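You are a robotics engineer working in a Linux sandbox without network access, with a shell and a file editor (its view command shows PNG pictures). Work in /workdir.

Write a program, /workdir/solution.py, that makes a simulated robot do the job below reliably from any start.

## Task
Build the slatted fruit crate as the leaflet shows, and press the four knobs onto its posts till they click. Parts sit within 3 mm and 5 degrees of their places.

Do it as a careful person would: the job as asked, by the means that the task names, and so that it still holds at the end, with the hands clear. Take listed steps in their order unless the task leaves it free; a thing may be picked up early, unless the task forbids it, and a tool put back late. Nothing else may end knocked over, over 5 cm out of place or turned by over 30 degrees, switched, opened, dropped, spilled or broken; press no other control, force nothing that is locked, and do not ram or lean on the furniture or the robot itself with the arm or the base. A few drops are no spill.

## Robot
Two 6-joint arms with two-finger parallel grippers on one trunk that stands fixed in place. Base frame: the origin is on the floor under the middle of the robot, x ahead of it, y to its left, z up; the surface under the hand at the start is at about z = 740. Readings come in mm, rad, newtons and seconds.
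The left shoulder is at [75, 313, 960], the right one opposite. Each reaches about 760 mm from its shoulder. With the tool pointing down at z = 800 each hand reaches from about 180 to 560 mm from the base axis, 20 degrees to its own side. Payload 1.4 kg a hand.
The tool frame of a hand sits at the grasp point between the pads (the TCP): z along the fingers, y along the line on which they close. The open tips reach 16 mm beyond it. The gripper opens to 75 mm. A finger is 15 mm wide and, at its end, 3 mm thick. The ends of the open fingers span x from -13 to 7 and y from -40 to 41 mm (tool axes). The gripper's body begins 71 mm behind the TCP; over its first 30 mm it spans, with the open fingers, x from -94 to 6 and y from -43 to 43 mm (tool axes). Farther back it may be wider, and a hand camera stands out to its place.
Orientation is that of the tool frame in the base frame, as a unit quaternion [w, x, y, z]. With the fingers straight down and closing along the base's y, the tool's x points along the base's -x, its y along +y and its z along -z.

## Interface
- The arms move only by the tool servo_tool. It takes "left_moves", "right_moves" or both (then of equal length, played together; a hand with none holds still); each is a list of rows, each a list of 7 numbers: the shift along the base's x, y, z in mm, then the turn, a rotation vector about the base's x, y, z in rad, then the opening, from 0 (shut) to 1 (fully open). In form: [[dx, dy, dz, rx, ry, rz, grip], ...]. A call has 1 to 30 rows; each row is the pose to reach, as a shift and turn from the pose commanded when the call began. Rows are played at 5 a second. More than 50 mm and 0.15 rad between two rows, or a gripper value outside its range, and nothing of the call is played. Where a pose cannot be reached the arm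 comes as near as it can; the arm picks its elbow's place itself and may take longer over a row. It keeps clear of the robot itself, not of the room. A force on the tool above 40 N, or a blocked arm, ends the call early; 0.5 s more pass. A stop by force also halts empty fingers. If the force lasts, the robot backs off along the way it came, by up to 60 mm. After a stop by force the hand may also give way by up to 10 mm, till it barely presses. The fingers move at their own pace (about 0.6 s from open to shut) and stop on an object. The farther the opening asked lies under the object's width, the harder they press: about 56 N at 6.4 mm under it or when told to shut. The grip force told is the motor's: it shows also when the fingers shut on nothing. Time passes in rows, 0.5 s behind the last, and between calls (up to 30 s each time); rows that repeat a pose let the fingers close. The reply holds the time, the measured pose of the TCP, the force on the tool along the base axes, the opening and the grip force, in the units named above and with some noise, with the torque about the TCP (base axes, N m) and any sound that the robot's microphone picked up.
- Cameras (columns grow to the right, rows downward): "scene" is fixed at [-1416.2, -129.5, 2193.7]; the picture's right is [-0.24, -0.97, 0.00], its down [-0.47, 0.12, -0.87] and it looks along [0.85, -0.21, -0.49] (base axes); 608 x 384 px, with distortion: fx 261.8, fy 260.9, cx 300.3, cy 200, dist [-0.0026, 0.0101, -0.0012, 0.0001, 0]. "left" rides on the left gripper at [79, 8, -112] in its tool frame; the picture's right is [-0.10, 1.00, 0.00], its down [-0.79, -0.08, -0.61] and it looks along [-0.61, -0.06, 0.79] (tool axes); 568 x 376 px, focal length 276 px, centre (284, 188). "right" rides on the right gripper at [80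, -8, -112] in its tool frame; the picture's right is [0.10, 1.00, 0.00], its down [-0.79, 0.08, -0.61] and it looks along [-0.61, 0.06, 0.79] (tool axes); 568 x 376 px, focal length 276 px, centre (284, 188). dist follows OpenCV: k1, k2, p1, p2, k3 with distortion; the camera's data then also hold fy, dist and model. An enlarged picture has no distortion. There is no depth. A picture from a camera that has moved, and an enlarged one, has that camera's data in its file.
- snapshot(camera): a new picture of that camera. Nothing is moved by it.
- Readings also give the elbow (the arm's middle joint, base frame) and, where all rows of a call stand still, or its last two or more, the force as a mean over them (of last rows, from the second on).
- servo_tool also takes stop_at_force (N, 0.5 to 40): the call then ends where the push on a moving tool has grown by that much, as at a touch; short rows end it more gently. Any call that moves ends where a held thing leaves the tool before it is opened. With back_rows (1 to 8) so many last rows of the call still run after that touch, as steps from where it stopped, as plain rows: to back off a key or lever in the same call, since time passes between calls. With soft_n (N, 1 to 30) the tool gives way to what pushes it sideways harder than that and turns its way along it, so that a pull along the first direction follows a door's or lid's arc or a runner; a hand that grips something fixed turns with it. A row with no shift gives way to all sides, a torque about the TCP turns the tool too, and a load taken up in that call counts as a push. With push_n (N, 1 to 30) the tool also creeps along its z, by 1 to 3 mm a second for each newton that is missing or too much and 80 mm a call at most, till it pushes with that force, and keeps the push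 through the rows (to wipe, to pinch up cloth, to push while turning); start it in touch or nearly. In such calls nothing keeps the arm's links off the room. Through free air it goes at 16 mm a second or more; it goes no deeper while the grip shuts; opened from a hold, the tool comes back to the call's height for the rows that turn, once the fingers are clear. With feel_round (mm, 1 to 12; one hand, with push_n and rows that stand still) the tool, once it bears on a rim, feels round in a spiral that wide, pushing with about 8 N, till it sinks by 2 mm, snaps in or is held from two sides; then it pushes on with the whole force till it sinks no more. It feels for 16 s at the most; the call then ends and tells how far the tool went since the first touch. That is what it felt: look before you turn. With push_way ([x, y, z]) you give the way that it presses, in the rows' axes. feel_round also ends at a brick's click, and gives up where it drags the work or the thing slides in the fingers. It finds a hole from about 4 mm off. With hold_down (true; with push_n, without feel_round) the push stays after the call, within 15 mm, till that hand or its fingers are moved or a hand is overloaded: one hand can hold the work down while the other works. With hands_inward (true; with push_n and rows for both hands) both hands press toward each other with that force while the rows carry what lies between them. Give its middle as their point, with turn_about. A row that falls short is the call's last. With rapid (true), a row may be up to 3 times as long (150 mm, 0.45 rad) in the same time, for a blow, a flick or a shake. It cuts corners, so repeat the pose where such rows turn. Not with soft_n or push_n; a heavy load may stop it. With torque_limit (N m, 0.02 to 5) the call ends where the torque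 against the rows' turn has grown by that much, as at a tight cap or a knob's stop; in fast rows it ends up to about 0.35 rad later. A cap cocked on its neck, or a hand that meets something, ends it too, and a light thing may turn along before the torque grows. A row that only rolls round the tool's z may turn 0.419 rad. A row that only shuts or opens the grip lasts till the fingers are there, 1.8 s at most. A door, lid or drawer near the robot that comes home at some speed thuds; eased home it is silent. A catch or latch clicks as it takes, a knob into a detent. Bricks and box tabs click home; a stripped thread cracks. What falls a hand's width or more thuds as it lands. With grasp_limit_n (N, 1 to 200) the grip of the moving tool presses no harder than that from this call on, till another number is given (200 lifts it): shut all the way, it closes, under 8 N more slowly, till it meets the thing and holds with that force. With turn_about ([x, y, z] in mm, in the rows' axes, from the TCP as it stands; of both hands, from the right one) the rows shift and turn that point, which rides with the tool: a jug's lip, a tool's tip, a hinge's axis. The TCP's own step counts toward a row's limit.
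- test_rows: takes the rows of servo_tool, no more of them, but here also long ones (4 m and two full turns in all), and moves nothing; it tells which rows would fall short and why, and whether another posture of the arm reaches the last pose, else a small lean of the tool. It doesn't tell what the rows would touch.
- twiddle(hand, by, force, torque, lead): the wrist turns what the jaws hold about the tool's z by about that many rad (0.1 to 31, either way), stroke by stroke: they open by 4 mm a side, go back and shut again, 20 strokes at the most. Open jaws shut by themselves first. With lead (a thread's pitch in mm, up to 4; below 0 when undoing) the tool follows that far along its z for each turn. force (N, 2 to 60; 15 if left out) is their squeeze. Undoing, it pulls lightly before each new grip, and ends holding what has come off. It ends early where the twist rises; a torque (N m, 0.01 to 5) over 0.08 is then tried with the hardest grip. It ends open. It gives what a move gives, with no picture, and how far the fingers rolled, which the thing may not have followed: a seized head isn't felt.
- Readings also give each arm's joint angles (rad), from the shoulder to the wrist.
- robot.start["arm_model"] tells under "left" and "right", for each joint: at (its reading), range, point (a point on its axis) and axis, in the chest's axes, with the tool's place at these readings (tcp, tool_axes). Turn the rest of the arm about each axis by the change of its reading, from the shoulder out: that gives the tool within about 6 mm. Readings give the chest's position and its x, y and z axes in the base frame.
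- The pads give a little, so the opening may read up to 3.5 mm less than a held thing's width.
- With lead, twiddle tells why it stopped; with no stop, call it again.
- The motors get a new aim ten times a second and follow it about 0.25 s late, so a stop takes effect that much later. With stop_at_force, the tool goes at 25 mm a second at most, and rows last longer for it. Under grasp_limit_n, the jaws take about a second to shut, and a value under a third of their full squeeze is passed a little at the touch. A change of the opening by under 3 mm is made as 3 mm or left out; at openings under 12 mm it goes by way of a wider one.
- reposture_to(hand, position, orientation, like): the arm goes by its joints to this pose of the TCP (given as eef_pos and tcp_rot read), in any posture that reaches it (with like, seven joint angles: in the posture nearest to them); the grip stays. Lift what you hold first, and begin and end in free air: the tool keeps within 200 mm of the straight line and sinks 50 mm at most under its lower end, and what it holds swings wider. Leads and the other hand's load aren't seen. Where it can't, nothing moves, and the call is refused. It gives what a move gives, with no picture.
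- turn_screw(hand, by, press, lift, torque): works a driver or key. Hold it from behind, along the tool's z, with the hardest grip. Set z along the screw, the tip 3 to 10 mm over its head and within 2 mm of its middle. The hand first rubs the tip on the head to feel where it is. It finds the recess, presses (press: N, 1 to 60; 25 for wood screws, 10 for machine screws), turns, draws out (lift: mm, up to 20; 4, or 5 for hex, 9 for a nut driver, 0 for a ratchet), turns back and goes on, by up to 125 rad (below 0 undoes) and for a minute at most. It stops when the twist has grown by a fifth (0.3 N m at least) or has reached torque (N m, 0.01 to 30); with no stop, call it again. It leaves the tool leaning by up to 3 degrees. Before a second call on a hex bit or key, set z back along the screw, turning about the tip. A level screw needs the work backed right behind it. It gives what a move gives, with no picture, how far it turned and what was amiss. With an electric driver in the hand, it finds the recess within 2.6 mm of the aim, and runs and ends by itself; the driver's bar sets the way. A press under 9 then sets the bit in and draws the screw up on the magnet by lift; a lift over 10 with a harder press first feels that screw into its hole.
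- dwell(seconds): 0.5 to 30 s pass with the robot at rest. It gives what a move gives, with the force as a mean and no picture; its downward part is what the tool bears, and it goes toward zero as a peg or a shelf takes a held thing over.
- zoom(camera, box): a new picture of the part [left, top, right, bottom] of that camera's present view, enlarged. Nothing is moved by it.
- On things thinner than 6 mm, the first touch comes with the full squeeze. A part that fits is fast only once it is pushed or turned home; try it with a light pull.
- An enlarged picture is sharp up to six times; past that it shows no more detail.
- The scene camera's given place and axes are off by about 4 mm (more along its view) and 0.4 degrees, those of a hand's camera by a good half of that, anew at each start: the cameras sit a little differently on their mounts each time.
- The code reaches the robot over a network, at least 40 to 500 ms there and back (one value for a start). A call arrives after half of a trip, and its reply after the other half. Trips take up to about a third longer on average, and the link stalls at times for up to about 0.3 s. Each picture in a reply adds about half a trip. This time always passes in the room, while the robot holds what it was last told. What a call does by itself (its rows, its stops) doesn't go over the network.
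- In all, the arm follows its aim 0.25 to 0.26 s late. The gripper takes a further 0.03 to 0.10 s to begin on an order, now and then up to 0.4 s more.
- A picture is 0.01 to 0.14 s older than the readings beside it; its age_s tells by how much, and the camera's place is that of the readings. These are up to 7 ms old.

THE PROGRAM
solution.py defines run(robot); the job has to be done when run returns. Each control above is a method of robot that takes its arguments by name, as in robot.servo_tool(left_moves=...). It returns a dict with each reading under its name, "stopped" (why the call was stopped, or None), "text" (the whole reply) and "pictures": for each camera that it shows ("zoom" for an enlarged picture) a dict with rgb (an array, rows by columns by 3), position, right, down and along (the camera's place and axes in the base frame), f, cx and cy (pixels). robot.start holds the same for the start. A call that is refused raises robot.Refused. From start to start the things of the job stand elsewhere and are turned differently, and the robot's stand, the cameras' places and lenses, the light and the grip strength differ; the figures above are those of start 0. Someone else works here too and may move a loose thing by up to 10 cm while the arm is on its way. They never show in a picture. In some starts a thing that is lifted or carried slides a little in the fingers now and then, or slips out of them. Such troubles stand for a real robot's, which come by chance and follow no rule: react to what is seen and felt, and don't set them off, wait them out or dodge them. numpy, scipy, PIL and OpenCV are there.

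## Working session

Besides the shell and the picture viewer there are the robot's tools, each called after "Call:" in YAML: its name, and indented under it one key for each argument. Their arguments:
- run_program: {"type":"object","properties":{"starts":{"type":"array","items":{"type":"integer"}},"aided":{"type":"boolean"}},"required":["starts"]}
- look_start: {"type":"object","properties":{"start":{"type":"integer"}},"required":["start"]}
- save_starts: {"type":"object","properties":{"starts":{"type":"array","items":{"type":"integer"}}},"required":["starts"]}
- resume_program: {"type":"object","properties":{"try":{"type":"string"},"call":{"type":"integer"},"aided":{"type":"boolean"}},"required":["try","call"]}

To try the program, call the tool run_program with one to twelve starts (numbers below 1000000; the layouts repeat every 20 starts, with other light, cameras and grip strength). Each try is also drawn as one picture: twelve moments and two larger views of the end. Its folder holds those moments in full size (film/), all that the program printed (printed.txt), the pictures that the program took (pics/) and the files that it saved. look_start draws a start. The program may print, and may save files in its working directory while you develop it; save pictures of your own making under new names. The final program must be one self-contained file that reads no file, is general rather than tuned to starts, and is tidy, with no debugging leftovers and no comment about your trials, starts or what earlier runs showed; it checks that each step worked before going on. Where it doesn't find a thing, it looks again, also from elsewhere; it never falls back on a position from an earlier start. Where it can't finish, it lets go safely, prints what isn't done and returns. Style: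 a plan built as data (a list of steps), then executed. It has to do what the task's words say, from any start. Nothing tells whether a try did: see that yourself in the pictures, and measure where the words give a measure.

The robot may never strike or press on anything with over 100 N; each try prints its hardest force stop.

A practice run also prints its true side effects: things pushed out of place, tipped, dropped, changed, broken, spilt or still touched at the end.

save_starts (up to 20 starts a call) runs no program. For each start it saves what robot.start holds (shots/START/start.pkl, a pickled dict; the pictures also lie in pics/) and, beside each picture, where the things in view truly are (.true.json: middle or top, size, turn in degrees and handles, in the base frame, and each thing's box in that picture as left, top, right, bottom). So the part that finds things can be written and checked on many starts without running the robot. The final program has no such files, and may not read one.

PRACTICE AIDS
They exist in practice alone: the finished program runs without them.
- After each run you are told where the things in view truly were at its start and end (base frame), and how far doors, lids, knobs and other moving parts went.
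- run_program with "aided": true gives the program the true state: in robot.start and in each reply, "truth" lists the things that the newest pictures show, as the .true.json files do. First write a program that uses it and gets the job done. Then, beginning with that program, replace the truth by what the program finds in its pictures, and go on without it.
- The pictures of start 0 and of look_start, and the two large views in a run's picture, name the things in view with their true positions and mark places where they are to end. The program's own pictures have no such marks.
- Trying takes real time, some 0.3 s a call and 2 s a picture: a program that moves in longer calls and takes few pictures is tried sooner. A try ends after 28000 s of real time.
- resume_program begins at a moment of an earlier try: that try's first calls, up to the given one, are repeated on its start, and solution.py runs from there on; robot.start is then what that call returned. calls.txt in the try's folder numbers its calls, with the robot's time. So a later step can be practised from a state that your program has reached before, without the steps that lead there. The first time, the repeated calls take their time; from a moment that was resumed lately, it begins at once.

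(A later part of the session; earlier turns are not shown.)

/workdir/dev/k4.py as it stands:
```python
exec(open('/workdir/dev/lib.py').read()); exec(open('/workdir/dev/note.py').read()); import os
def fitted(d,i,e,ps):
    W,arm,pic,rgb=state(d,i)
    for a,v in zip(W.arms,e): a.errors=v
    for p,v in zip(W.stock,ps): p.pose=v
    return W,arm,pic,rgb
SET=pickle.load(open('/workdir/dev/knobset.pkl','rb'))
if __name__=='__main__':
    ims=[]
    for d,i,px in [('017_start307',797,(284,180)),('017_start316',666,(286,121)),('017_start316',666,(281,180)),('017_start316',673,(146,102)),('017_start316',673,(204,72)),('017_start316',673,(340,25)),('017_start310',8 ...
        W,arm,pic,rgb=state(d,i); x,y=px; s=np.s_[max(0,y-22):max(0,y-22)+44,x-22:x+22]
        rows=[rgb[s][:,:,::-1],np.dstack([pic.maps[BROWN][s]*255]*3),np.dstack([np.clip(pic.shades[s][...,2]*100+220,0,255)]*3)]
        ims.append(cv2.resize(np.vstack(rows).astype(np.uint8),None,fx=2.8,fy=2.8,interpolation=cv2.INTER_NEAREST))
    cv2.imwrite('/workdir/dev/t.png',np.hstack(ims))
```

```bash
cd /workdir && sed -n 1,330p src/h_builder.py
```

```text
# ---------------------------------------------------------------- the job

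# Where the left arm's tool goes to look over the table (x, y, z, heading, tilt); the right arm mirrors it.
VIEWS = [(330, 150, 950, -0.5, 0.05), (300, 330, 960, 0.0, 0.0), (330, 480, 950, 0.4, 0.05), (220, 220, 950, -0.3, -0.1),
         (460, 170, 940, 1.2, 0.1), (460, 500, 940, -1.2, 0.1), (420, 160, 940, -1.2, 0.15), (430, 330, 950, 0.1, 0.2),
         (400, 440, 940, 1.3, 0.1), (260, 420, 950, 1.0, 0.0), (400, 60, 950, -0.2, 0.3), (280, 60, 940, -1.4, 0.0)]
ATTEMPTS = 8
KNOB_PUSH, SLAT_PUSH = 34.0, 20.0  # newtons at the most


def view_pose(arm, view):
    x, y, z, heading, tilt = view
    return frame((x, arm.side * y, z), tool_down(arm.side * heading, tilt))


class Builder(Rig):
    """Carries out the steps of the plan."""

    def __init__(self, robot, plan):
        self.crate = Part("crate", WOOD)
        self.seats = [seat for step in plan for seat in step.seats]
        parts = [Part(seat.kind, seat.colour) for seat in self.seats]
        super().__init__(robot, [self.crate] + sorted(parts, key=lambda p: (-p.size[0], -p.colour)))
        self.planner = self.crate_planned = None

    def unfilled(self, seats):
        filled = [part.seat.name for part in self.world.stock if part.seat]
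        return [seat for seat in seats if seat.name not in filled]

    # -- looking around

    def calibrate(self, step):
        """Finds how the cameras sit, from pictures that show the fingertips against changing backgrounds."""
        for arm in self.arms:
            pictures = []
            for view in VIEWS[3::-1]:
                self.travel(arm, view_pose(arm, view))
                pictures.append(self.snapshot(arm))
            if not self.world.fit_fingertips(arm, pictures):
                raise Failure(f"the {arm.hand} camera does not show the fingertips")
            note("mount", arm.errors[MOUNT][:3], self.world.tipdev)  # DEV

    def survey(self, step):
        """Finds the parts and the table's edges."""
        shots = []
        for arm, view in itertools.product(self.arms[::-1], VIEWS[:6]):
            self.travel(arm, view_pose(arm, view))
            picture = self.look(arm)
            shots.append((arm, arm.angles, picture, self.world.blind(arm, picture)[0]))
        self.find_missing()
        views = [(picture, arm.correction(angles) @ picture.read_pose @ inv(arm.mount) @ arm.camera_in_tool(), blind)
                 for arm, angles, picture, blind in shots]
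        self.planner = Planner(self.world, Table(self.world, views))

    def close_views(self, point, distances=(150, 210), tilts=(0, 0.35, -0.3, 0.6)):
        """Arms and tool poses from which a camera looks at a point from nearby and from several sides."""
        for arm, turn in itertools.product(sorted(self.arms, key=lambda a: norm(a.shoulder - point)), (0, 1.2, -1.2)):
            x, y, _ = point - arm.shoulder
            for distance, tilt in itertools.product(distances, tilts):
                tool = frame(point, tool_down(np.arctan2(y, x) + turn, tilt)) @ frame((0, 0, -distance))
                if arm.solve(tool)[1] > REACH_MARGIN and self.world.clearances([tool], FULL_OPENING)[0] > 25:
                    yield arm, tool
                    break

    def views_for(self, part):
        """Arms and tool poses from which to look for a part, the most promising first."""
        views = [(arm, view_pose(arm, view)) for arm, view in itertools.product(self.arms, VIEWS[::-1])]
        if part.last_pose is not None:
            point = np.r_[part.last_pose[:2, 3], TABLE_Z]
            views.sort(key=lambda view: norm(apply(view[1], (-90, 0, 200)) - point) + 150 * (view[0] not in self.out))
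            if not any(arm.load for arm in self.arms):
                yield from self.close_views(point)
        yield from views

    def in_doubt(self, part):
        """Whether a part is missing, or is a knob of which it is not clear how it stands or lies."""
        if part.pose is None or part.kind != "knob" or part.parent or any(arm.load for arm in self.arms):
            return part.pose is None
        return part.odds[unlike_stances(part.pose)].max() > -0.7 * CERTAIN

    def inspect(self, knob):
        """Looks at a knob from several sides until it is clear how it stands or lies, or as clear as can be."""
        for arm, tool in self.close_views(knob.pose[:3, 3], (90, 130, 165), (0.35, 0.15, 0.6, 0)):
            self.travel(arm, tool)
            self.look(arm)
            if knob.pose is None or not self.in_doubt(knob):
                return
        knob.odds = -CERTAIN * unlike_stances(knob.pose)

    def find_missing(self):
        """Looks from one place after another until every part is found. If that fails, all are to be found anew."""
        searches = {part: self.views_for(part) for part in self.world.stock}
        while doubtful := list(filter(self.in_doubt, self.world.stock)):
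            if doubtful[0].pose is not None:
                self.inspect(doubtful[0])
            elif view := next(searches[doubtful[0]], None):
                self.travel(*view)
                self.look(view[0])
            else:
                for part in self.world.on(None):
                    self.world.forget(part)
                raise Failure(f"the {doubtful[0]} is nowhere to be seen")

    def still_near(self, part, planned):
        """The part's pose, provided that it has not been moved from where it was planned with."""
        if part not in self.world.parts or norm(difference(self.world.pose(part), planned) * (1, 1, 1, 40, 40, 40)) > 17:
            raise Failure(f"the {part} is no longer where it was")
        return self.world.pose(part)

    # -- taking and setting down

    def come_down(self, arm, part, hold, opening, rise):
        """Brings the fingers down to a pose relative to a part, under the camera's eye."""
        planned = self.world.pose(part)

        def goal(height):
            return raised(self.still_near(part, planned) @ hold, height)

        self.planner.failed.append((arm, goal(0)))
        arm.grip = opening / FULL_OPENING
        self.travel(arm, self.drawn_in(arm, goal(rise + 45), 0, np.inf))
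        self.look(arm)
        for _ in range(4):
            self.travel(arm, goal(rise))
            self.look(arm)
            miss = difference(goal(rise), arm.tool())
            if norm(miss[:3]) < 3 and norm(miss[3:]) < 0.03:
                break
        support = self.support.get(part, UNSEEN)
        if support.length > 30 and support.share < 0.35:
            self.world.forget(part)
        if self.world.clearances(line(arm.tool(), goal(0), 8), opening).min() < 1:
            raise Failure(f"something lies too near the {part}")
        if self.straight(arm, goal(0), 7)["stopped"]:
            raise Failure(f"the fingers met something at the {part}")
        self.look(arm)
        miss = difference(goal(0), arm.tool())
        note("at", part, miss[:3].round(1), np.degrees(miss[3:]).round(1), level=2)  # DEV
        if 2.5 < norm(miss[:3]) < 11:
            self.straight(arm, goal(0), 5)
        if norm((goal(0) - arm.tool())[:3, 3]) > 7:
            raise Failure(f"the arm does not get to the {part}")

    def close_on(self, arm, part, hold, width, rise):
        self.come_down(arm, part, hold, width + 14, rise)
        self.set_opening(arm, 0)
        if not width - 4 <= arm.opening <= width + 2:
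            self.set_opening(arm, width + 14)
            self.world.forget(part)
            raise Failure(f"the fingers did not get the {part}")
        self.planner.failed.pop()

    def take(self, grasp):
        arm, part, pose, hold = grasp
        note("take", arm.hand, part, pose[:3, 3].round(0), "hold", hold.pose[:3, 3].round(0), round(np.arcsin(hold.pose[0, 2]), 2))  # DEV
        part.pose = inv(self.world.parent_pose(part)) @ pose
        self.close_on(arm, part, hold.taking, width_held(part, hold.pose), part.size[2] + 6)
        lift = 32 if part.parent is None else max(10, POST_TOP + 20 - part.pose[2, 3])
        offset = difference(inv(arm.tool()) @ self.world.pose(part), inv(hold.taking)) * (1, 0, 1, 0, 1, 0)
        self.world.put(part, arm, displaced(inv(hold.pose), offset), np.array([1.0, 0.3, 1.0, 0.008, 0.015, 0.008]))
        arm.load = part
        self.straight(arm, raised(arm.tool(), lift), 10)
        self.look(arm)

    def let_go(self, arm, width):
        arm.load = None
        self.set_opening(arm, width + 12)

    def rise(self, arm, height):
        self.follow(arm, self.upward(arm, arm.tool(), height))

    def set_down(self, arm, spot):
        part = arm.load
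        note("set down", part, spot[:3, 3].round(0), np.degrees(yaw_of(spot)).round(0))  # DEV
        hold = inv(part.pose)
        width, release = width_held(part, hold), spot @ release_pose(part, hold)
        self.travel(arm, raised(release, 32) @ inv(part.pose))
        self.look(arm)
        way = [raised(release, height) @ inv(part.pose) for height in (4, 12, 22)]
        if self.world.clearances(way, width + 12, (part, part.pose)).min() < 1:
            raise Failure(f"the place for the {part} is no longer free")
        self.straight(arm, raised(release, 0.5) @ inv(part.pose), 7)
        pose = self.world.pose(part)
        self.let_go(arm, width)
        self.world.put(part, None, flat(*pose[:2, 3], spot[2, 3], yaw_of(pose)), lying(part, spot, 2.0))
        if is_tipped(hold):
            self.world.forget(part)
        if width < part.size[1]:
            self.straight(arm, arm.tool() @ frame((0, 0, -70)), 9)
        self.rise(arm, arm.tool()[2, 3] + 55)
        self.look(arm)
        self.find_missing()

    def move(self, grasp, spot):
        self.take(grasp)
        self.set_down(grasp.arm, spot)

    def push(self, arm, part, tool, shift):
        """Slides a part along the table with the fingertips."""
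        note("push", arm.hand, part, part.pose[:3, 3].round(0), shift[:2, 3].round(0))  # DEV
        self.come_down(arm, part, inv(part.pose) @ tool, PUSH_OPENING, KNOB_HEIGHT + 6)
        ahead = unit(shift[:3, 3])
        self.straight(arm, frame(8 * ahead) @ shift @ arm.tool(), 6)
        self.straight(arm, frame(-6 * ahead) @ arm.tool(), 6)
        self.world.put(part, None, shift @ self.world.pose(part), lying(part, part.pose, 5.0))
        self.rise(arm, TABLE_Z + 110)
        self.look(arm)

    # -- the crate's place

    def arrange(self, step=None):
        """Draws the crate to where the arms reach all its sides, after clearing its way."""
        for _ in range(20):
            self.find_missing()
            goal, shifts = self.planner.crate_place(self.unfilled(self.seats))
            if shifts:
                self.move(*shifts[0])
            elif goal is None:
                return
            else:
                self.pull(*self.planner.drag(goal))
        raise Failure("the crate could not be brought within reach")

    def pull(self, arm, hold, way):
        crate = self.crate
        note("pull", arm.hand, hold[:3, 3].round(0), "to", way[-1][:2, 3].round(0), np.degrees(yaw_of(way[-1])).round(0))  # DEV
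        rise = POST_TOP + 28 - hold[2, 3]
        self.close_on(arm, crate, hold, 2 * POST_RADIUS, rise)
        hold = raised(inv(crate.pose) @ arm.tool(), 1)
        self.follow(arm, [pose @ hold for pose in way[1:]])
        self.let_go(arm, SLAT_WIDTH)
        pose = arm.tool() @ inv(hold)
        self.world.put(crate, None, flat(*pose[:2, 3], TABLE_Z, yaw_of(pose)), resting(4.0, 0.04))
        self.rise(arm, arm.tool()[2, 3] + rise + 15)
        self.look(arm)

    # -- building

    def build(self, step):
        """Fills a step's seats, the one that is hardest to reach first."""
        while seats := self.unfilled(step.seats):
            self.find_missing()
            seat = min(seats, key=lambda s: len(self.planner.uses(s)))
            if not self.planner.uses(seat):
                self.arrange()
            grasp = self.planner.fitting_grasp(seat) or self.bring_to_hand(seat)
            self.crate_planned = self.crate.pose
            self.take(grasp)
            self.still_near(self.crate, self.crate_planned)
            pose = self.planner.way_in(grasp.arm, seat, inv(grasp.part.pose), margin=REACH_MARGIN / 2)
            if pose is None:
                raise Failure(f"the {grasp.part} cannot be brought to its place as it is held")
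            self.fit_on(grasp.arm, seat._replace(pose=pose))

    def bring_to_hand(self, seat):
        """Makes a part that cannot go straight to its seat ready for that, and gives the grasp for it."""
        planner = self.planner
        for _ in range(6):
            parts = planner.loose(seat)
            shifts = itertools.chain((planner.shift(part, planner.uses(seat)) for part in parts),
                                     map(planner.unblocking, parts))
            if shift := next(filter(None, shifts), None):
                self.move(*shift)
            elif nudge := next(filter(None, map(planner.nudge, parts)), None):
                self.push(*nudge)
            else:
                self.arrange()
            self.find_missing()
            if grasp := planner.fitting_grasp(seat):
                return grasp
        raise Failure("no part for this step can be brought within reach")

    def fit_on(self, arm, seat):
        """Puts the load onto its posts and sees that it is home."""
        part, self.clicked = arm.load, False
        self.travel(arm, self.tool_for(arm, seat, 12))
        self.look(arm)
        hold = inv(part.pose)
        try:
            if part.kind == "knob":
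                self.enter(arm, seat, 9)
                self.press(arm, self.tool_for(arm, seat, -KNOB_DEPTH), KNOB_PUSH)
            else:
                self.enter(arm, seat, 12)
                self.slide_down(arm, seat, 12)
            part.seat = seat if self.clicked or part.kind != "knob" else None
        except Slip as slip:
            print(slip)
        self.let_go(arm, part.size[1])
        self.world.put(part, self.crate, seat.pose, np.array([0.7, 0.7, 3.0, 0.02, 0.02, 0.005]))
        self.rise(arm, TABLE_Z + POST_TOP + 45)
        self.look(arm)
        if not self.seems_seated(arm, part, seat):
            self.push_home(arm, part, seat, hold)
        part.seat, miss = seat, difference(part.pose, seat.pose) * (1, 1, 0, 0, 0, 1)
        self.world.put(part, self.crate, displaced(seat.pose, miss), resting(0.5, 0.004))

    def tool_for(self, arm, seat, height):
        """The tool's pose that holds the load's underside so far above the posts' tips, over its seat."""
        return self.still_near(self.crate, self.crate_planned) @ raised(seat.pose, entry_height(seat) + height) @ inv(arm.load.pose)

    def hole_offsets(self, arm, seat):
        """Where the lower mouths of the load's holes are, seen from the tips of their posts."""
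        part = arm.load
        mouths = (part.holes if part.kind in SLAT_LENGTH else np.zeros((1, 3))) - UP * part.size[2] / 2
        tips = apply(raised(seat.pose, entry_height(seat)), mouths)
        return apply(inv(self.still_near(self.crate, self.crate_planned)) @ self.world.pose(part), mouths) - tips

    def line_up(self, arm, seat):
        """Brings the load's holes just over the posts' tips."""
        gain = np.ones(6)
        for tolerance in np.linspace(1.0, 2.2, 9):
            self.straight(arm, displaced(arm.tool(), gain * difference(self.tool_for(arm, seat, 4), arm.tool())), 4)
            self.look(arm)
            offsets = self.hole_offsets(arm, seat)
            note("line up", offsets.ravel().round(1), level=2)  # DEV
            if norm(offsets[:, :2]).max() < tolerance and np.ptp(offsets[:, 2]) < 4:
                return
            gain[:] = 0.7
            gain[2] *= not 1 < offsets[:, 2].min() < 8
        raise Failure(f"the {arm.load} could not be lined up with the posts")

    def enter(self, arm, seat, depth):
        """Sets the load on the posts' tips and sees that it has gone over them."""
        for _ in range(4):
            self.line_up(arm, seat)
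            stopped = self.straight(arm, self.tool_for(arm, seat, -depth), 3)["stopped"]
            self.world.loosen(arm.load, in_hand(2.0, 0.06))
```

```bash
cd /workdir && sed -n 330,500p src/h_builder.py; cat src/z_run.py
```

```text
            self.world.loosen(arm.load, in_hand(2.0, 0.06))
            self.world.loosen(self.crate, resting(1.0, 0.005))
            self.look(arm)
            offsets = self.hole_offsets(arm, seat)
            note("entered", offsets.ravel().round(1), arm.force, stopped)  # DEV
            if self.clicked or (not stopped and offsets[:, 2].max() < -depth / 2 and norm(offsets[:, :2]).max() < 2.5):
                return
            self.straight(arm, raised(arm.tool(), depth + 8), 4)
            self.world.loosen(arm.load, in_hand(1.0, 0.03))
            self.look(arm)
        raise Failure(f"the {arm.load} would not go onto the posts")

    def slide_down(self, arm, seat, depth):
        """Takes the slat in the hand down its two posts, from that depth to as low as the gripper has room."""
        heights = np.arange(-depth, 2 - entry_height(seat), -2.0)
        clear = self.world.clearances([self.tool_for(arm, seat, h) for h in heights], WORK_OPENING - 2) > 2.5
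        last = heights[max(0, np.cumprod(clear).sum() - 1)]
        for height in np.linspace(-depth, last, 2 + int(-last // 60))[1:]:
            if self.straight(arm, self.tool_for(arm, seat, height), 6)["stopped"]:
                break
            self.world.loosen(self.crate, resting(1.0, 0.005))
        note("release", round(entry_height(seat) + last), "above the seat", arm.force, level=2)  # DEV

    def press(self, arm, goal, limit):
        """Presses down over goal until a click or that push, keeping the soft arm from straying sideways."""
        goal, start, force, sent = arm.as_read(goal), arm.read_pose, arm.force[2], np.zeros(6)
        for _ in range(30):
            if self.clicked or arm.force[2] - force > limit:
                break
            step = difference(goal, arm.read_pose) * (0.8, 0.8, 0, 0.6, 0.6, 0.6) - (0, 0, 2.5, 0, 0, 0)
            if self.servo(arm, [step / 2, step])["stopped"]:
                return
            sent += step
            note("press", difference(arm.read_pose, goal)[:3].round(1), arm.force, level=2)  # DEV
        note("pressed", self.clicked, arm.force, (sent - difference(arm.read_pose, start))[:3].round(1))  # DEV
        self.servo(arm, np.linspace(0, 1, 7)[1:, None] * (difference(arm.read_pose, start) - sent))

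    def seems_seated(self, arm, part, seat):
        """Whether a part that has been let go of is home. Looks again from higher up when in doubt."""
        for height in (0, 25, 25):
            if height:
                self.travel(arm, self.drawn_in(arm, raised(arm.tool(), height), 0, np.inf))
                self.look(arm)
            if part not in self.world.parts:
                raise Failure(f"the {part} has not stayed on the crate")
            miss, support = difference(part.pose, seat.pose), self.support.get(part, UNSEEN)
            seen = support.share > 0.55 and support.length > 40
            note("seated", part, miss[:3].round(1), np.degrees(miss[3:]).round(1), np.round(support, 2))  # DEV
            if self.clicked or (part.seat and seen and norm(miss[:3]) < 4.5 and norm(miss[3:]) < 0.05):
                return True
        if part.seat is None and not (seen and norm(miss[:2]) < 4.5):
            if not seen:
                self.world.forget(part)
            raise Failure(f"the {part} has missed its posts")
        return False

    def push_home(self, arm, part, seat, hold):
        """Presses on a part with the shut fingertips: a knob must click, a slat must stop them at its height."""
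        def goal(height):
            return self.still_near(self.crate, self.crate_planned) @ raised(seat.pose, height) @ hold

        hold = raised(hold, part.size[2] / 2 - lowest(gripper_solids(0), hold))
        self.set_opening(arm, 0)
        self.travel(arm, goal(20 + max(0, part.pose[2, 3] - seat.pose[2, 3])))
        self.look(arm)
        if not self.straight(arm, goal(7), 4)["stopped"]:
            self.press(arm, goal(0), KNOB_PUSH if part.kind == "knob" else SLAT_PUSH)
        self.look(arm)
        height = arm.tool()[2, 3] - goal(0)[2, 3]
        note("pushed home", part, round(height, 1), self.clicked, level=0)  # DEV
        self.rise(arm, TABLE_Z + POST_TOP + 45)
        if part.pose is None:
            self.world.put(part, self.crate, seat.pose, perched(part))
        if not (self.clicked if part.kind == "knob" else abs(height) < 4.5):
            part.seat = None
            self.world.loosen(part, perched(part))
            self.look(arm)
            raise Failure(f"the {part} has not gone all the way down")

    # -- when something has gone wrong

    def put_away(self, arm):
        """Sets the load down on a free spot from which it is easily taken again."""
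        part = arm.load
        uses = self.planner.all_uses(part)
        spot = self.planner.free_spot(arm, part, inv(part.pose), self.world.pose(part), *self.planner.spots(part, uses), uses)
        if spot is None:
            raise Failure(f"there is no room to set the {part} down")
        self.set_down(arm, spot)

    def back_off(self):
        """Opens empty hands and raises the hands clear of the posts."""
        for arm in self.out:
            if not arm.load:
                self.set_opening(arm, max(arm.opening, WORK_OPENING - 2))
            self.rise(arm, TABLE_Z + POST_TOP + 40)

    def start_over(self):
        """Gets back to empty hands, with every part found and each loose one flat on the table if possible."""
        self.back_off()
        if self.planner is not None:
            self.find_missing()
            for arm in (arm for arm in self.arms if arm.load):
                self.put_away(arm)
            for part in (part for part in self.world.on(self.crate) if part.seat is None):
                grasp = next(self.planner.clear_grasps(self.planner.carrying_options(part)), None)
                if grasp is None:
                    raise Failure(f"the {part} cannot be taken off the posts")
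                self.take(grasp)
                self.put_away(grasp.arm)
            for part in sorted(self.planner.loose(), key=lambda p: -p.pose[2, 3]):
                if not lies_flat(part) and (shift := self.planner.shift(part, self.planner.all_uses(part))):
                    self.move(*shift)

    def withdraw(self, step=None):
        for arm in list(self.out):
            self.park(arm)

    def give_up(self):
        """Sets down what the hands hold and takes them away, as far as that can be done safely."""
        actions = [self.back_off] + [functools.partial(self.put_away, arm) for arm in self.arms if arm.load]
        for action in actions + [self.withdraw]:
            try:
                action()
            except Failure as failure:
                print(f"stopping: {failure}")

    def carry_out(self, step):
        """Runs a step, starting it over from what the cameras show whenever it goes wrong."""
        for attempt in range(ATTEMPTS):
            try:
                if attempt:
                    self.start_over()
                step.action(self, step)
                return True
            except (Failure, np.linalg.LinAlgError) as failure:
                print(f"{step.name}: {failure}")
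        return False


Step = namedtuple("Step", "name action seats", defaults=[()])


def layer(number, kind, colour):
    height = RUNNER_HEIGHT + (number + 0.5) * SLAT_HEIGHT
    places = [(i * POST_X, 0, height, np.pi / 2) if kind == "short" else (0, i * POST_Y, height, 0) for i in (1, -1)]
    return [Seat(f"layer {number}, side {side}", kind, colour, flat(*place)) for side, place in enumerate(places)]


KNOB_SEATS = [Seat(f"post {number}", "knob", BROWN, flat(x, y, POST_TOP - KNOB_DEPTH + KNOB_HEIGHT / 2, 0))
              for number, (x, y) in enumerate(POSTS)]
PLAN = [
    Step("calibrate the hand cameras", Builder.calibrate),
    Step("find the parts", Builder.survey),
    Step("bring the floor within reach", Builder.arrange),
    Step("first two short slats", Builder.build, layer(0, "short", WOOD)),
    Step("two long plain slats", Builder.build, layer(1, "long", WOOD)),
    Step("second two short slats", Builder.build, layer(2, "short", WOOD)),
    Step("two long red slats", Builder.build, layer(3, "long", RED)),
    Step("last two short slats", Builder.build, layer(4, "short", WOOD)),
    Step("two long green slats", Builder.build, layer(5, "long", GREEN)),
    Step("four knobs", Builder.build, KNOB_SEATS),
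    Step("take the hands away", Builder.withdraw),
]


def run(robot):
    builder = Builder(robot, PLAN)
    for number, step in enumerate(PLAN):
        if not builder.carry_out(step):
            builder.give_up()
            print("Not done: " + "; ".join(later.name for later in PLAN[number:]))
            return
    print("The crate is built.")
```

```bash
cd /workdir && export OMP_NUM_THREADS=1 OPENBLAS_NUM_THREADS=1 && cat dev/k9.py dev/dry3.py dev/x_tumble.py dev/x_inject.py dev/build.py dev/note.py
```

```text
"""check_knobs and seek over the knob set"""
exec(open('/workdir/dev/k4.py').read().split("\nif __name__")[0])
def one(item):
    d,i,e,ps=item; W,arm,pic,rgb=fitted(*item); r=Rig.__new__(Rig); r.world=W; r.arms=W.arms; NOTES.clear(); CALLS[0]=i; t=time.time()
    r.check_knobs(arm,pic); t=time.time()-t; before=set(W.parts); sup={}
    if any(p.kind=='knob' and p.pose is None and p.last_pose is not None for p in W.stock): sup=r.seek(arm,pic)
    out=[l for _,l in NOTES if 'stance' in l or 'gone {knob' in l]+['[%d] new %s %s %.2f'%(i,p.pose[:3,3].round(),p.pose[:3,2].round(1),sup[p].share) for p in W.parts if p not in before and p.kind=='knob']
    for k in list(_runs):
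        if k!=d: del _runs[k]
    return d,out,t
from multiprocessing import Pool
res=Pool(2).map(one,SET,20); print('check time',np.mean([r[2] for r in res]))
for d,g in itertools.groupby(res,key=lambda r:r[0]):
    L=sum((r[1] for r in g),[])
    if L: print(d,len(L)); print('\n'.join('   '+l for l in L[:9]))
"""dry run with slats that fall at random (on their side, against or onto neighbours)"""
src=open('/workdir/dev/dry.py').read(); exec(src[:src.index("if __name__")])
ATTEMPTS=20
Base=Dry
class Dry(Base):
    pushes=0
    def look(self,arm):
        super().look(arm)
        for p in self.world.stock:
            if p.pose is None: self.world.put(p,None,p.last_pose,resting(1,.01))
    def set_down(self,arm,spot):
        part=arm.load; rel=spot@tipping(inv(part.pose)); super().set_down(arm,spot)
        if part.kind=='knob' and rel[2,2]<0.78:
            part.pose=flat(*part.pose[:3,3],np.arctan2(rel[1,2],rel[0,2]))@pitched(np.pi/2 if rel[2,2]>-0.75 else np.pi); print('   laid on its side')
    def push(self,*a): self.pushes+=1; print('   push',a[1]); super().push(*a)
    def fit_on(self,arm,seat):
        if not hasattr(self,'rng'): self.rng=np.random.default_rng(int(abs(self.crate.pose[0,3])*10)+SEED)
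        rng=self.rng; part=arm.load
        if rng.random()<(0.6 if part.kind=='knob' else SLATS):
            pose=self.world.pose(part); side=part.kind!='knob' and rng.random()<0.4; size=part.size[[0,2,1]] if side else part.size
            arm.load=None; arm.opening=0; self.world.forget(part)
            f=Finder.__new__(Finder); f.world=self.world; f.part=part; f.ground=f.relief()
            for _ in range(300):
                pl=np.array([[*pose[:2,3],yaw_of(pose)]])+rng.normal(size=3)*(15,12,0.12)*(1+_/100); q=f.settled(pl,size)[0]; q=q@ON_SIDE if side else q
                gap=min(s.clearance(apply(inv(self.world.pose(o))@q,part.cloud)).min() for o in self.world.parts for s in o.solids)
                if -(1.5 if q[2,3]>754 else 0)<gap<5+_/20: break
            if part.kind=='knob':
                for _ in range(300):
                    q=flat(*(pose[:2,3]+rng.normal(size=2)*40),752,rng.uniform(0,7))
                    if self.planner.table.room(q[:3,3],[outline(o,o.pose) for o in self.world.on(None)])>12: break
                side=rng.random()<0.6; q=q@pitched(np.pi/2 if side else np.pi); gap=self.planner.table.room(q[:3,3],[outline(o,o.pose) for o in self.world.on(None)])-12
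            self.world.put(part,None,q,resting(1,.01)); print('  ',self.s,'drop',part,'side'*side,q[:3,3].round(0),'gap %.0f'%gap); self.last=draw(self)
            raise Failure('dropped')
        super().fit_on(arm,seat)
    def carry_out(self,step):
        import io,contextlib
        o=io.StringIO()
        with contextlib.redirect_stdout(o): ok=super().carry_out(step)
        t=[l for l in o.getvalue().splitlines() if not l.endswith(': dropped')]
        if not ok: self.last=draw(self)
        t=t if os.environ.get('ALL') else [l for l in t if 'drop' not in l and 'laid' not in l]
        if t: print('\n'.join('%d '%self.s+l for l in t))
        return ok
import os; SLATS=float(os.environ.get('SLATS',0.4)); SEED=int(os.environ.get('SEED',0))
def one(s): Dry.s=s; return dry(s)
if __name__=='__main__':
    from multiprocessing import Pool
    ims=[i for i in Pool(2).map(one,[int(a) for a in sys.argv[1:]] or range(20),1) if i is not None]
    tile(ims,'/workdir/dev/t.png',4)
def real_run(robot):
    b = Builder(robot, PLAN); rng = np.random.default_rng(int(abs(robot.start['left_eef_pos'][0]) * 10)); W = b.world
    for step in PLAN[:2]: b.carry_out(step)
    P = b.planner; knobs = [p for p in W.stock if p.kind == 'knob']
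    def right(self, step):
        for n in range(5):
            self.find_missing()
            bad = [k for k in knobs if not lies_flat(k)]
            if not bad: return
            note('RIGHT', bad[0].pose[:3, 3].round(), bad[0].pose[:3, 2].round(1), level=0)
            shift = P.shift(bad[0], P.all_uses(bad[0]))
            if shift is None:
                nudge = P.nudge(bad[0])
                if nudge is None: note('no shift', level=0); return
                self.push(*nudge)
            else: note('   cost %.2f' % shift[0].hold.cost, level=0); self.move(*shift)
    def tumble(self, step):
        ks = [k for k in knobs if lies_flat(k)]; k = ks[rng.integers(len(ks))]
        g = next(P.clear_grasps(P.carrying_options(k))); self.take(g); arm = g.arm
        poses, effort = P.spots(k, P.all_uses(k)); poses = poses[effort < effort.min() + 0.05]
        poses = poses[P.table.room(poses[:, :3, 3]) > 90]
        for _ in range(300):
            spot = poses[rng.integers(len(poses))]
            goal = raised(spot, rng.uniform(40, 70)) @ flat(0, 0, 0, rng.uniform(0, 6.3)) @ pitched(rng.choice([-1, 1]) * rng.uniform(0.6, 1.2)) @ inv(k.pose)
            if arm.solve(goal)[1] > 0.15 and W.clearances([goal], 60, (k, k.pose))[0] > 15: break
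        self.travel(arm, goal); note('INJECT drop', W.pose(k)[:3, 3].round(), level=0)
        arm.load = None; W.forget(k); self.set_opening(arm, 50); self.back_off()
    for cycle in range(5):
        b.carry_out(Step('tumble', tumble))
        if not b.carry_out(Step('right', right)): break
    b.withdraw(); print([k.pose is not None and round(k.pose[2, 2]) for k in knobs])
ATTEMPTS = 3
ATTEMPTS = 14
class Injecting(Builder):
    """drops parts on purpose to practise the recovery"""
    def drop(self, arm, way):
        rows = [[*map(float, difference(arm.as_read(p), arm.read_pose)), 0.0] for p in way]
        rows[-1][-1] = 0.7; rows += [rows[-1]] * 3
        r = self.robot.servo_tool(**{arm.hand + '_moves': rows}); arm.read(r); self.world.arm_moved(arm, np.ones(6))
        note('INJECT drop', arm.load, self.world.pose(arm.load)[:3, 3].round(), level=0)
        self.servo(arm, np.zeros((5, 6)))
    def take(self, grasp):
        super().take(grasp); arm, rng = grasp.arm, self.rng
        if rng.random() < self.rate and abs(grasp.hold.pose[1, 2]) < 0.5:
            for _ in range(50):
                step = np.r_[rng.normal(size=2) * 14, rng.uniform(10, 100), 0, 0, rng.normal() * 0.12]
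                goal = displaced(arm.tool(), step); goal = displaced(goal, np.r_[0, 0, 0, self.world.pose(arm.load)[:3, 0] * rng.normal() * 0.4])
                way = line(arm.tool(), goal, 25)
                if arm.solve(np.array(way))[1].min() > 0.1 and self.world.clearances(way, 60, (arm.load, arm.load.pose)).min() > 4: return self.drop(arm, way)
    def slide_down(self, arm, seat, depth):
        if self.rng.random() < self.rate / 3: self.drop(arm, [arm.tool()])
        super().slide_down(arm, seat, depth)
    def press(self, arm, goal, limit):
        if arm.load and self.rng.random() < self.rate: self.drop(arm, [arm.tool()])
        super().press(arm, goal, limit)
    def seems_seated(self, arm, part, seat):
        return super().seems_seated(arm, part, seat) and (part.kind == 'knob' or self.rng.random() > 0.15)
def real_run(robot):
    b = Injecting(robot, PLAN); seed = int(abs(robot.start['left_eef_pos'][0]) * 10)
    b.rng, b.rate = np.random.default_rng(seed), 0.3
    for number, step in enumerate(PLAN):
        if number == 2 and seed % 2: b.planner.unblocking = lambda part: None; note('no unblocking', level=0)
        if not b.carry_out(step):
            b.give_up(); print('Not done', step.name); return
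    print('The crate is built.')
import sys,glob
final='final' in sys.argv
src=''.join(open(f).read() for f in sorted(glob.glob('/workdir/src/[a-z]_*.py')))
if final: src=''.join(l for l in src.splitlines(True) if '# DEV' not in l)
else:
    src=src.replace('print(f"{step.name}: {failure}")','note(f"FAIL {step.name}: {failure}", level=0)')
    src+=open('/workdir/dev/note.py').read()+open('/workdir/dev/recorder.py').read()
    for extra in sys.argv[1:]: src+='\n'+open(extra).read()
compile(src,'solution.py','exec'); open('/workdir/solution.py','w').write(src); print(len(src.splitlines()),'lines','final' if final else 'dev')


NOTES, CALLS = [], [0]
def note(*a, level=1):
    NOTES.append((level, '[%d] ' % CALLS[0] + '  ' * (level - 1) + ' '.join(str(x) for x in a)))
    if level <= int(__import__('os').environ.get('V', -1)): print(NOTES[-1][1])
```

```bash
cd /workdir && cat dev/dry.py dev/recorder.py dev/lib.py dev/replay.py dev/surveys.py
```

```text
"""kinematic dry run of the planning on the saved layouts; look() is a no-op and the arms are perfect"""
exec(open('/workdir/dev/lib.py').read()); exec(open('/workdir/dev/note.py').read())
from scipy.spatial.transform import Rotation as Rot
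EDGE=json.load(open('/workdir/dev/edges.json'))
class Dry(Builder):
    def follow(self,arm,poses,**o):
        q,m=arm.solve(np.array(poses)); self.rows+=len(poses); CALLS[0]+=1
        if m.min()<0.0: note('   UNREACHABLE row',m.min().round(2),poses[m.argmin()][:3,3].round(0),sys._getframe(1).f_code.co_name,level=0)
        arm.read_pose=poses[-1]; arm.angles=q[-1]; arm.opening=arm.opening if arm.grip==0 else round(arm.grip*75); return {'stopped':None,'text':'click'}
    def set_opening(self,arm,o):
        arm.grip=o/75; arm.opening=o if o else self.w
    def close_on(self,arm,part,hold,width,rise): self.w=round(width); super().close_on(arm,part,hold,width,rise)
    def servo(self,arm,steps): self.clicked=True; return {'stopped':None,'text':'snap'}
    def look(self,arm): self.support={p:Support(100,1) for p in self.world.stock}; self.looks+=1
    def move(self,*a): self.moves+=1; super().move(*a); self.snap()
    def pull(self,*a): self.pulls+=1; super().pull(*a); self.snap()
    def snap(self):
        if len(self.unfilled(self.seats))==16: self.last=draw(self)
    def survey(self,step): pass
def draw(b):
    tb=b.planner.table; im=cv2.cvtColor(tb.top*200+40,cv2.COLOR_GRAY2BGR)
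    for p in b.world.on(None): tb.paint(im,[outline(p,p.pose)],{WOOD:(60,140,200),BROWN:(20,50,110),RED:(0,0,255),GREEN:(0,160,0)}[p.colour])
    return im[::-1,::-1][30:-15,20:-15].copy()
def layout(s):
    T=truth_parts(s); rng=np.random.default_rng(s); front,left,right=EDGE[str(s%20)]
    while sum(t[0]=='knob' for t in T)<4:
        q=flat(rng.uniform(front+40,620),rng.uniform(-100,left-60),752,0)
        def gap(t):
            p=Part(*t[:2]); return norm(np.maximum(np.abs(apply(inv(t[2]),q[:3,3]))[:2]-p.size[:2]/2,0))
        if min(map(gap,T))>38 and norm(q[:2,3]-(60,300))<620: T.append(('knob',BROWN,q))
    return T,(front,left,right)
ATTEMPTS=1
def dry(s):
    class RB: start=pickle.load(open(f'/workdir/shots/{s%20}/start.pkl','rb'))
    b=Dry(RB(),PLAN); b.rows=b.looks=b.moves=b.pulls=0; W=b.world; T,(front,left,right)=layout(s); CALLS[0]=0
    for k,c,pose in T:
        p=next(p for p in W.stock if p.pose is None and (p.kind,p.colour)==(k,c)); W.put(p,None,pose,resting(1,.01))
    if any(p.pose is None for p in W.stock): print(s,'incomplete truth'); return
    tb=Table.__new__(Table); tb.top=np.zeros(Table.SHAPE,np.uint8); tb.paint(tb.top,[np.array(rectangle(front,front+650,right,left,0))],1)
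    b.planner=Planner(W,tb); first=b.last=draw(b); t=time.time(); ok=True
    for step in PLAN[2:]:
        if step.name.startswith('first'): m0=b.moves
        if not b.carry_out(step): ok=False; break
    if not ok:
        P=b.planner; seat=b.unfilled(b.seats)[0]; print('  seat',(b.crate.pose@seat.pose)[:3,3],len(P.uses(seat)))
        for p in P.loose(seat):
            o=[o for a in b.arms for o in P.reachable_grasps(p,p.pose,a,CARRYING_HOLDS[p.kind])]; sp=P.spots(p,P.uses(seat))
            print('  ',p,p.pose[:3,3],np.degrees(yaw_of(p.pose)).round(),'reachable',len(o),'clear',len(list(P.clear_grasps(o))),'spots',np.isfinite(sp[1]).sum(), 'best margin',max(margin_over(a,alike_poses(a,p.kind,p.pose)[:,None]@np.array([h.taking for h in CARRYING_HOLDS[p.kind]]),(0,35)).max() for a in b.arms).round(2))
    print(s,'OK' if ok else 'FAILED','moves',b.moves,'pulls',b.pulls,'crate',b.crate.pose[:2,3].round(0),np.degrees(wrap(yaw_of(b.crate.pose),np.pi)).round(0),'looks',b.looks,'calls',CALLS[0],'rows',b.rows,'%.0fs'%(time.time()-t),flush=True)
    cv2.putText(first,str(s),(5,20),0,.6,(0,255,255)); return np.vstack([first,b.last])
if __name__=='__main__':
    from multiprocessing import Pool
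    ims=[i for i in Pool(2).map(dry,[int(a) for a in sys.argv[1:]] or range(20),1) if i is not None]
    tile(ims,'/workdir/dev/t.png',4)


class Recorder:
    """DEV: logs all calls for replay."""
    def __init__(self, robot):
        self.robot, self.start, self.Refused, self.log = robot, robot.start, robot.Refused, []
        self.log.append(('start', {}, robot.start))
    def __getattr__(self, name):
        def call(**kw):
            r = getattr(self.robot, name)(**kw)
            CALLS[0] += 1
            k = dict(r)
            k['pictures'] = {n: dict(p, rgb=cv2.imencode('.png', p['rgb'])[1]) for n, p in r.get('pictures', {}).items()}
            self.log.append((name, kw, k))
            return r
        return call
    def save(self):
        import pickle
        pickle.dump(self.log, open('log.pkl', 'wb'))
        open('notes.txt', 'w').write('\n'.join(l for _, l in NOTES) + '\n')


np.set_printoptions(precision=2, suppress=True, linewidth=200)
real_run = run
def run(robot):
    import time
    robot = Recorder(robot); t = time.process_time()
    try:
        real_run(robot)
    finally:
        print('calls', CALLS[0], 'cpu %.0f' % (time.process_time() - t), 'sim %.0f' % robot.log[-1][2].get('time_s', 0))
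        robot.save()


STATES = {}
def _ref(W, t): return None if t is None else ('arm', W.arms.index(t)) if t in W.arms else ('part', W.stock.index(t))
def _spy(W, arm, picture, *a, _fit=World.fit, **k):
    if CALLS[0] not in STATES:
        STATES[CALLS[0]] = dict(arm=W.arms.index(arm), cov=W.cov.copy(),
          arms=[dict(errors=x.errors.copy(), angles=x.angles, read_pose=x.read_pose, opening=x.opening, grip=x.grip, load=_ref(W, x.load)) for x in W.arms],
          parts=[dict(kind=p.kind, colour=p.colour, pose=p.pose, last_pose=p.last_pose, seat=p.seat and tuple(p.seat), parent=_ref(W, p.parent)) for p in W.stock])
    return _fit(W, arm, picture, *a, **k)
World.fit = _spy
def _table(self, *a, _init=Table.__init__):
    _init(self, *a); cv2.imwrite('table.png', self.top * 255)
Table.__init__ = _table
def _save(self, _save=Recorder.save):
    import pickle
    _save(self); pickle.dump(STATES, open('states.pkl', 'wb'))
Recorder.save = _save
import glob,pickle,json,sys,time
sys.path.insert(0,'/workdir/dev')
from tile import tile
for f in sorted(glob.glob('/workdir/src/[a-y]_*.py')): exec(compile(open(f).read(),f,'exec'))
np.set_printoptions(precision=2,suppress=True,linewidth=220)
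def truth_parts(s):
    th={}
    for c in ['scene','left','right']:
        for t in json.load(open(f'/workdir/shots/{s%20}/pics/000_{c}.true.json'))['things']: th[(t['name'],tuple(t['centre']))]=t
    out=[]
    for t in th.values():
        n=t['name']; c=t['centre']; y=np.radians(t['yaw'])
        if 'crate' in n: out.append(('crate',WOOD,flat(c[0],c[1],740,y)))
        elif 'knob' in n: out.append(('knob',BROWN,flat(*c,0)))
        else: out.append((n.split()[0],{'plain':WOOD,'red':RED,'green':GREEN}[n.split()[1]],flat(*c,y)))
    return out
def draw_trace(rgb,trace,s=2):
    im=cv2.resize(np.ascontiguousarray(rgb[:,:,::-1]),None,fx=s,fy=s,interpolation=cv2.INTER_CUBIC)
    if trace is None: return im
    e,px,res,q,good=trace
    for p,g,qq in zip(px,good,q):
        cv2.circle(im,(int(p[0]*s*4-2),int(p[1]*s*4-2)),3,(0,255,255) if g else (255,0,255) if qq>0.3 else (255,100,0),-1,cv2.LINE_AA,2)
    return im
_runs={}
def run_data(d):
    if d not in _runs:
        p=glob.glob(f'/workdir/runs/{d}*')[0]; _runs[d]=pickle.load(open(p+'/log.pkl','rb')),pickle.load(open(p+'/states.pkl','rb'))
    return _runs[d]
def state(d,i):
    """world, arm, picture, rgb before the fit of call i of run d"""
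    log,states=run_data(d); s=states[i]; arms=[Arm(h,log[0][2]) for h in HANDS]; stock=[Part(p['kind'],p['colour']) for p in s['parts']]
    W=World(arms,stock); W.cov=s['cov'].copy(); de=lambda r: r and (arms if r[0]=='arm' else stock)[r[1]]
    for a,v in zip(arms,s['arms']): a.__dict__.update(v); a.load=de(v['load'])
    for p,v in zip(stock,s['parts']): p.pose,p.last_pose,p.parent=v['pose'],v['last_pose'],de(v['parent']); p.seat=v.get('seat') and Seat(*v['seat'])
    arm=arms[s['arm']]; p=log[i][2]['pictures'][arm.hand]; p=dict(p,rgb=cv2.imdecode(p['rgb'],1))
    return W,arm,Picture(p),p['rgb']
def fmt(sup): return " ".join("%s%.0f" % (p.kind[0], 100 * s.share) for p, s in sup.items() if s.length > 60)
def planner_at(d,i):
    """world and planner at the last picture not after call i"""
    log,states=run_data(d); i=max(k for k in states if k<=i); W,arm,pic,rgb=state(d,i); W.fit(arm,pic)
    tb=Table.__new__(Table); tb.top=cv2.imread(glob.glob(f'/workdir/runs/{d}*')[0]+'/table.png',0)//255
    return W,Planner(W,tb)
def draw_map(P,extra=()):
    tb=P.table; im=cv2.cvtColor(tb.top*200+40,cv2.COLOR_GRAY2BGR)
    for p in P.world.on(None): tb.paint(im,[outline(p,p.pose)],{WOOD:(60,140,200),BROWN:(20,50,110),RED:(0,0,255),GREEN:(0,160,0)}[p.colour])
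    for o in extra: tb.paint(im,[o],(255,0,255))
    return cv2.resize(im[::-1,::-1].copy(),None,fx=1.4,fy=1.4)
"""usage: replay.py rundir [calls to draw...]; replays a log through the present solution.py"""
import sys,pickle,cv2,numpy as np,os
sys.path.insert(0,'/workdir/dev'); from tile import tile
ns={'__name__':'sol'}; exec(compile(open('/workdir/solution.py').read(),'solution.py','exec'),ns)
class End(BaseException): pass
class Replay:
    Refused=RuntimeError
    def __init__(s,log): s.log=log; s.start=log[0][2]; s.i=0; s.rgb=None; s.stop=10**9
    def __getattr__(s,name):
        def call(**kw):
            s.i+=1
            if s.i>=min(len(s.log),s.stop) or s.log[s.i][0]!=name: print('replay ends at',s.i,name); raise End
            r=dict(s.log[s.i][2]); r['pictures']={n:dict(p,rgb=cv2.imdecode(p['rgb'],1)) for n,p in r['pictures'].items()}
            for p in r['pictures'].values(): s.rgb=p['rgb']
            return r
        return call
def draw_trace(rgb,trace,s=2):
    im=cv2.resize(np.ascontiguousarray(rgb[:,:,::-1]),None,fx=s,fy=s,interpolation=cv2.INTER_CUBIC)
    if trace is None: return im
    e,px,res,q,good=trace
    for p,g,qq in zip(px,good,q):
        cv2.circle(im,(int(p[0]*s*4-2),int(p[1]*s*4-2)),4,(0,255,255) if g else (255,0,255) if qq>0.3 else (255,100,0),-1,cv2.LINE_AA,2)
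    return im
rb=Replay(pickle.load(open(sys.argv[1]+'/log.pkl','rb'))); want=[int(a) for a in sys.argv[2:]]; ims=[]
if want: rb.stop=max(want)+1
fit=ns['World'].fit
def spy(self,*a,**k):
    self.trace=None; r=fit(self,*a,**k)
    if rb.i in want:
        im=draw_trace(rb.rgb,self.trace,float(os.environ.get('S',1.7))); cv2.putText(im,str(rb.i),(5,25),0,0.8,(255,255,255),2); ims.append(im)
    return r
ns['World'].fit=spy; ns['Recorder'].save=lambda s:None
try: ns['run'](rb)
except End: pass
if ims: tile(ims,'/workdir/dev/t.png',2 if len(ims)<7 else 3)
"""feeds the logged survey pictures to the present src and compares with the truth"""
exec(open('/workdir/dev/lib.py').read()); exec(open('/workdir/dev/note.py').read())
import re,os
def one(d):
    log=pickle.load(open(d+'/log.pkl','rb')); s=int(d.split('start')[1]); notes=open(d+'/notes.txt').read()
    m=re.search(r'\[(\d+)\] (crate place|FAIL)(?! find the parts: the)',notes); end=int(m.group(1)) if m else len(log)-1
    class RB:
        start=log[0][2]
        def snapshot(self,camera): return self.now
    rb=RB(); b=Builder(rb,PLAN); W=b.world; NOTES.clear()
    def dec(r): return dict(r,pictures={n:dict(p,rgb=cv2.imdecode(p['rgb'],1)) for n,p in r['pictures'].items()})
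    if not os.environ.get('OLD'):
      for arm in b.arms:
        ps=[Picture(dec(r)['pictures'][arm.hand]) for n,kw,r in log[1:end+1] if n=='snapshot' and kw['camera']==arm.hand][:4]
        if len(ps)==4 and not W.fit_fingertips(arm,ps): print('tips rejected')
    views=[]
    for i,(n,kw,r) in enumerate(log[:end+1]):
        CALLS[0]=i
        if n=='servo_tool':
            arm=b.arms[0 if 'left_moves' in kw else 1]; before=arm.angles
            for a in b.arms: a.read(r)
            W.arm_moved(arm,arm.angles-before)
        elif n=='snapshot':
            rb.now=dec(r); b.look(b.arms[HANDS.index(kw['camera'])])
            if len(W.parts)==17 and i>=26: break
    T=truth_parts(s); err=[]; bad=[]
    for p in W.parts:
        e=min((norm((p.pose-t[2])[:2,3]) for t in T if t[:2]==(p.kind,p.colour)),default=0)
        if p.kind!='knob' or e<40: err.append(e)
    return '%s calls %d found %d err mean %.0f max %.0f amiss %d gone %d zero0 %s'%(d[-12:],i,len(W.parts),np.mean(err),np.max(err),sum('amiss' in l for _,l in NOTES),sum('gone' in l for _,l in NOTES),np.degrees([a.errors[ZERO][0] for a in b.arms]))
if __name__=='__main__':
    from multiprocessing import Pool
    for r in Pool(2).imap(one,sorted(sum((glob.glob('/workdir/runs/'+a+'*') for a in sys.argv[1:]),[]))): print(r,flush=True)
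```

```bash
cd /workdir && export OMP_NUM_THREADS=1 OPENBLAS_NUM_THREADS=1 && time python3 dev/k9.py 2>&1 | tail -80
```

```text
check time 0.043688112598354534
015_start202 1
   [16] new [533. 356. 752.] [-0. -0.  1.] 1.00
015_start209 1
   [24] new [603. 391. 752.] [-0. -0.  1.] 1.00
015_start214 1
   [17] new [ 357. -174.  752.] [ 0. -0.  1.] 1.00
017_start305 14
   [104] new [411.  67. 752.] [ 0.9 -0.4  0. ] 1.00
   [106] new [410.  67. 752.] [ 0.9 -0.4  0. ] 1.00
   [110] new [410.  67. 752.] [ 0.9 -0.4  0. ] 1.00
   [113] new [411.  68. 752.] [ 0.9 -0.5  0. ] 0.98
   [206] new [613. 154. 752.] [-0.7  0.7  0. ] 0.75
   [861] new [364. 194. 752.] [-0.8  0.6 -0. ] 0.90
   [564] new [ 361. -273.  752.] [-0. -0.  1.] 1.00
   [505] new [338. 128. 752.] [-0.  0.  1.] 1.00
   [597] new [366. 192. 752.] [ 0.8 -0.6  0. ] 1.00
017_start307 7
   [797] new [643. 333. 752.] [-0.1  1.   0. ] 0.96
   [803] new [643. 335. 752.] [-0.1  1.  -0. ] 1.00
   [807] new [640. 335. 752.] [ 0.1 -1.  -0. ] 1.00
   [811] new [643. 334. 752.] [-0.1  1.  -0. ] 0.97
   [813] new [643. 333. 752.] [ 0.2 -1.  -0. ] 1.00
   [815] new [635. 333. 752.] [-0.1  1.  -0. ] 1.00
   [822] new [643. 337. 752.] [-0.9  0.4  0. ] 0.73
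017_start310 7
   [95] new [563.  50. 752.] [-1.  -0.1  0. ] 1.00
   [107] new [562.  50. 752.] [-1.  -0.1  0. ] 0.97
   [119] new [563.  50. 752.] [-1.  -0.1  0. ] 1.00
   [896] new [509. 311. 752.] [ 0. -0. -1.] 1.00
   [1236] new [496. 198. 752.] [-0.  0.  1.] 1.00
   [331] stance [461. 279. 752.] [ 0. -0.  1.] -> [-1.  0.  0.]
   [358] new [460. 279. 752.] [-1.  -0.1 -0. ] 0.97
017_start315 5
   [524] new [433.  26. 752.] [ 0.  0. -1.] 0.97
   [553] stance [434.  27. 752.] [0. 0. 1.] -> [ 0.  0. -1.]
   [555] stance [434.  27. 752.] [0. 0. 1.] -> [ 0.  0. -1.]
   [897] new [ 341. -315.  752.] [ 0.3  1.  -0. ] 0.83
   [1100] new [ 296. -383.  752.] [ 0. -0. -1.] 0.95
017_start316 18
   [651] new [292.  74. 752.] [-0.  0. -1.] 1.00
   [666] new [279.  -7. 752.] [ 0.8 -0.6 -0. ] 0.97
   [668] new [280.  -7. 752.] [ 0.8 -0.6 -0. ] 0.95
   [671] gone {knob: array([79.29,  0.32])}
   [671] new [278.  -6. 752.] [-0.8  0.6  0. ] 0.94
   [673] new [278.  -6. 752.] [-0.8  0.6 -0. ] 1.00
   [675] new [280.  -6. 752.] [ 0.8 -0.6 -0. ] 0.94
   [677] new [278.  -5. 752.] [-0.7  0.7  0. ] 1.00
   [686] new [281.  -6. 752.] [ 0.8 -0.6 -0. ] 0.70
017_start318 3
   [493] new [302.  41. 752.] [ 0. -0.  1.] 1.00
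   [538] new [337. -73. 752.] [ 0. -0. -1.] 0.90
   [924] new [298.  -6. 752.] [ 0. -0.  1.] 1.00
017_start319 3
   [797] new [460. 200. 752.] [0. 0. 1.] 1.00
   [1005] new [460. 200. 752.] [-0. -0.  1.] 1.00
   [1109] new [460. 199. 752.] [-0. -0.  1.] 1.00
real	1m31.890s
user	2m50.263s
sys	0m4.054s
```

```bash
cd /workdir && export OMP_NUM_THREADS=1 OPENBLAS_NUM_THREADS=1 && python3 dev/build.py && time V=0 python3 dev/dry.py 0 16 && time python3 dev/surveys.py 018_start416 018_start402
```

```text
2333 lines dev
16 OK moves 3 pulls 1 crate [424. -80.] 44.0 looks 150 calls 229 rows 1369 13s
0 OK moves 4 pulls 1 crate [412. 120.] 51.0 looks 156 calls 237 rows 1425 16s
018_start402 calls 26 found 17 err mean 9 max 11 amiss 0 gone 6 zero0 [0.84 0.03]
018_start416 calls 104 found 15 err mean 38 max 303 amiss 8 gone 21 zero0 [ 2.29 -0.45]
real	0m17.333s
user	0m29.966s
sys	0m0.288s

real	1m16.264s
user	1m30.091s
sys	0m2.563s
```

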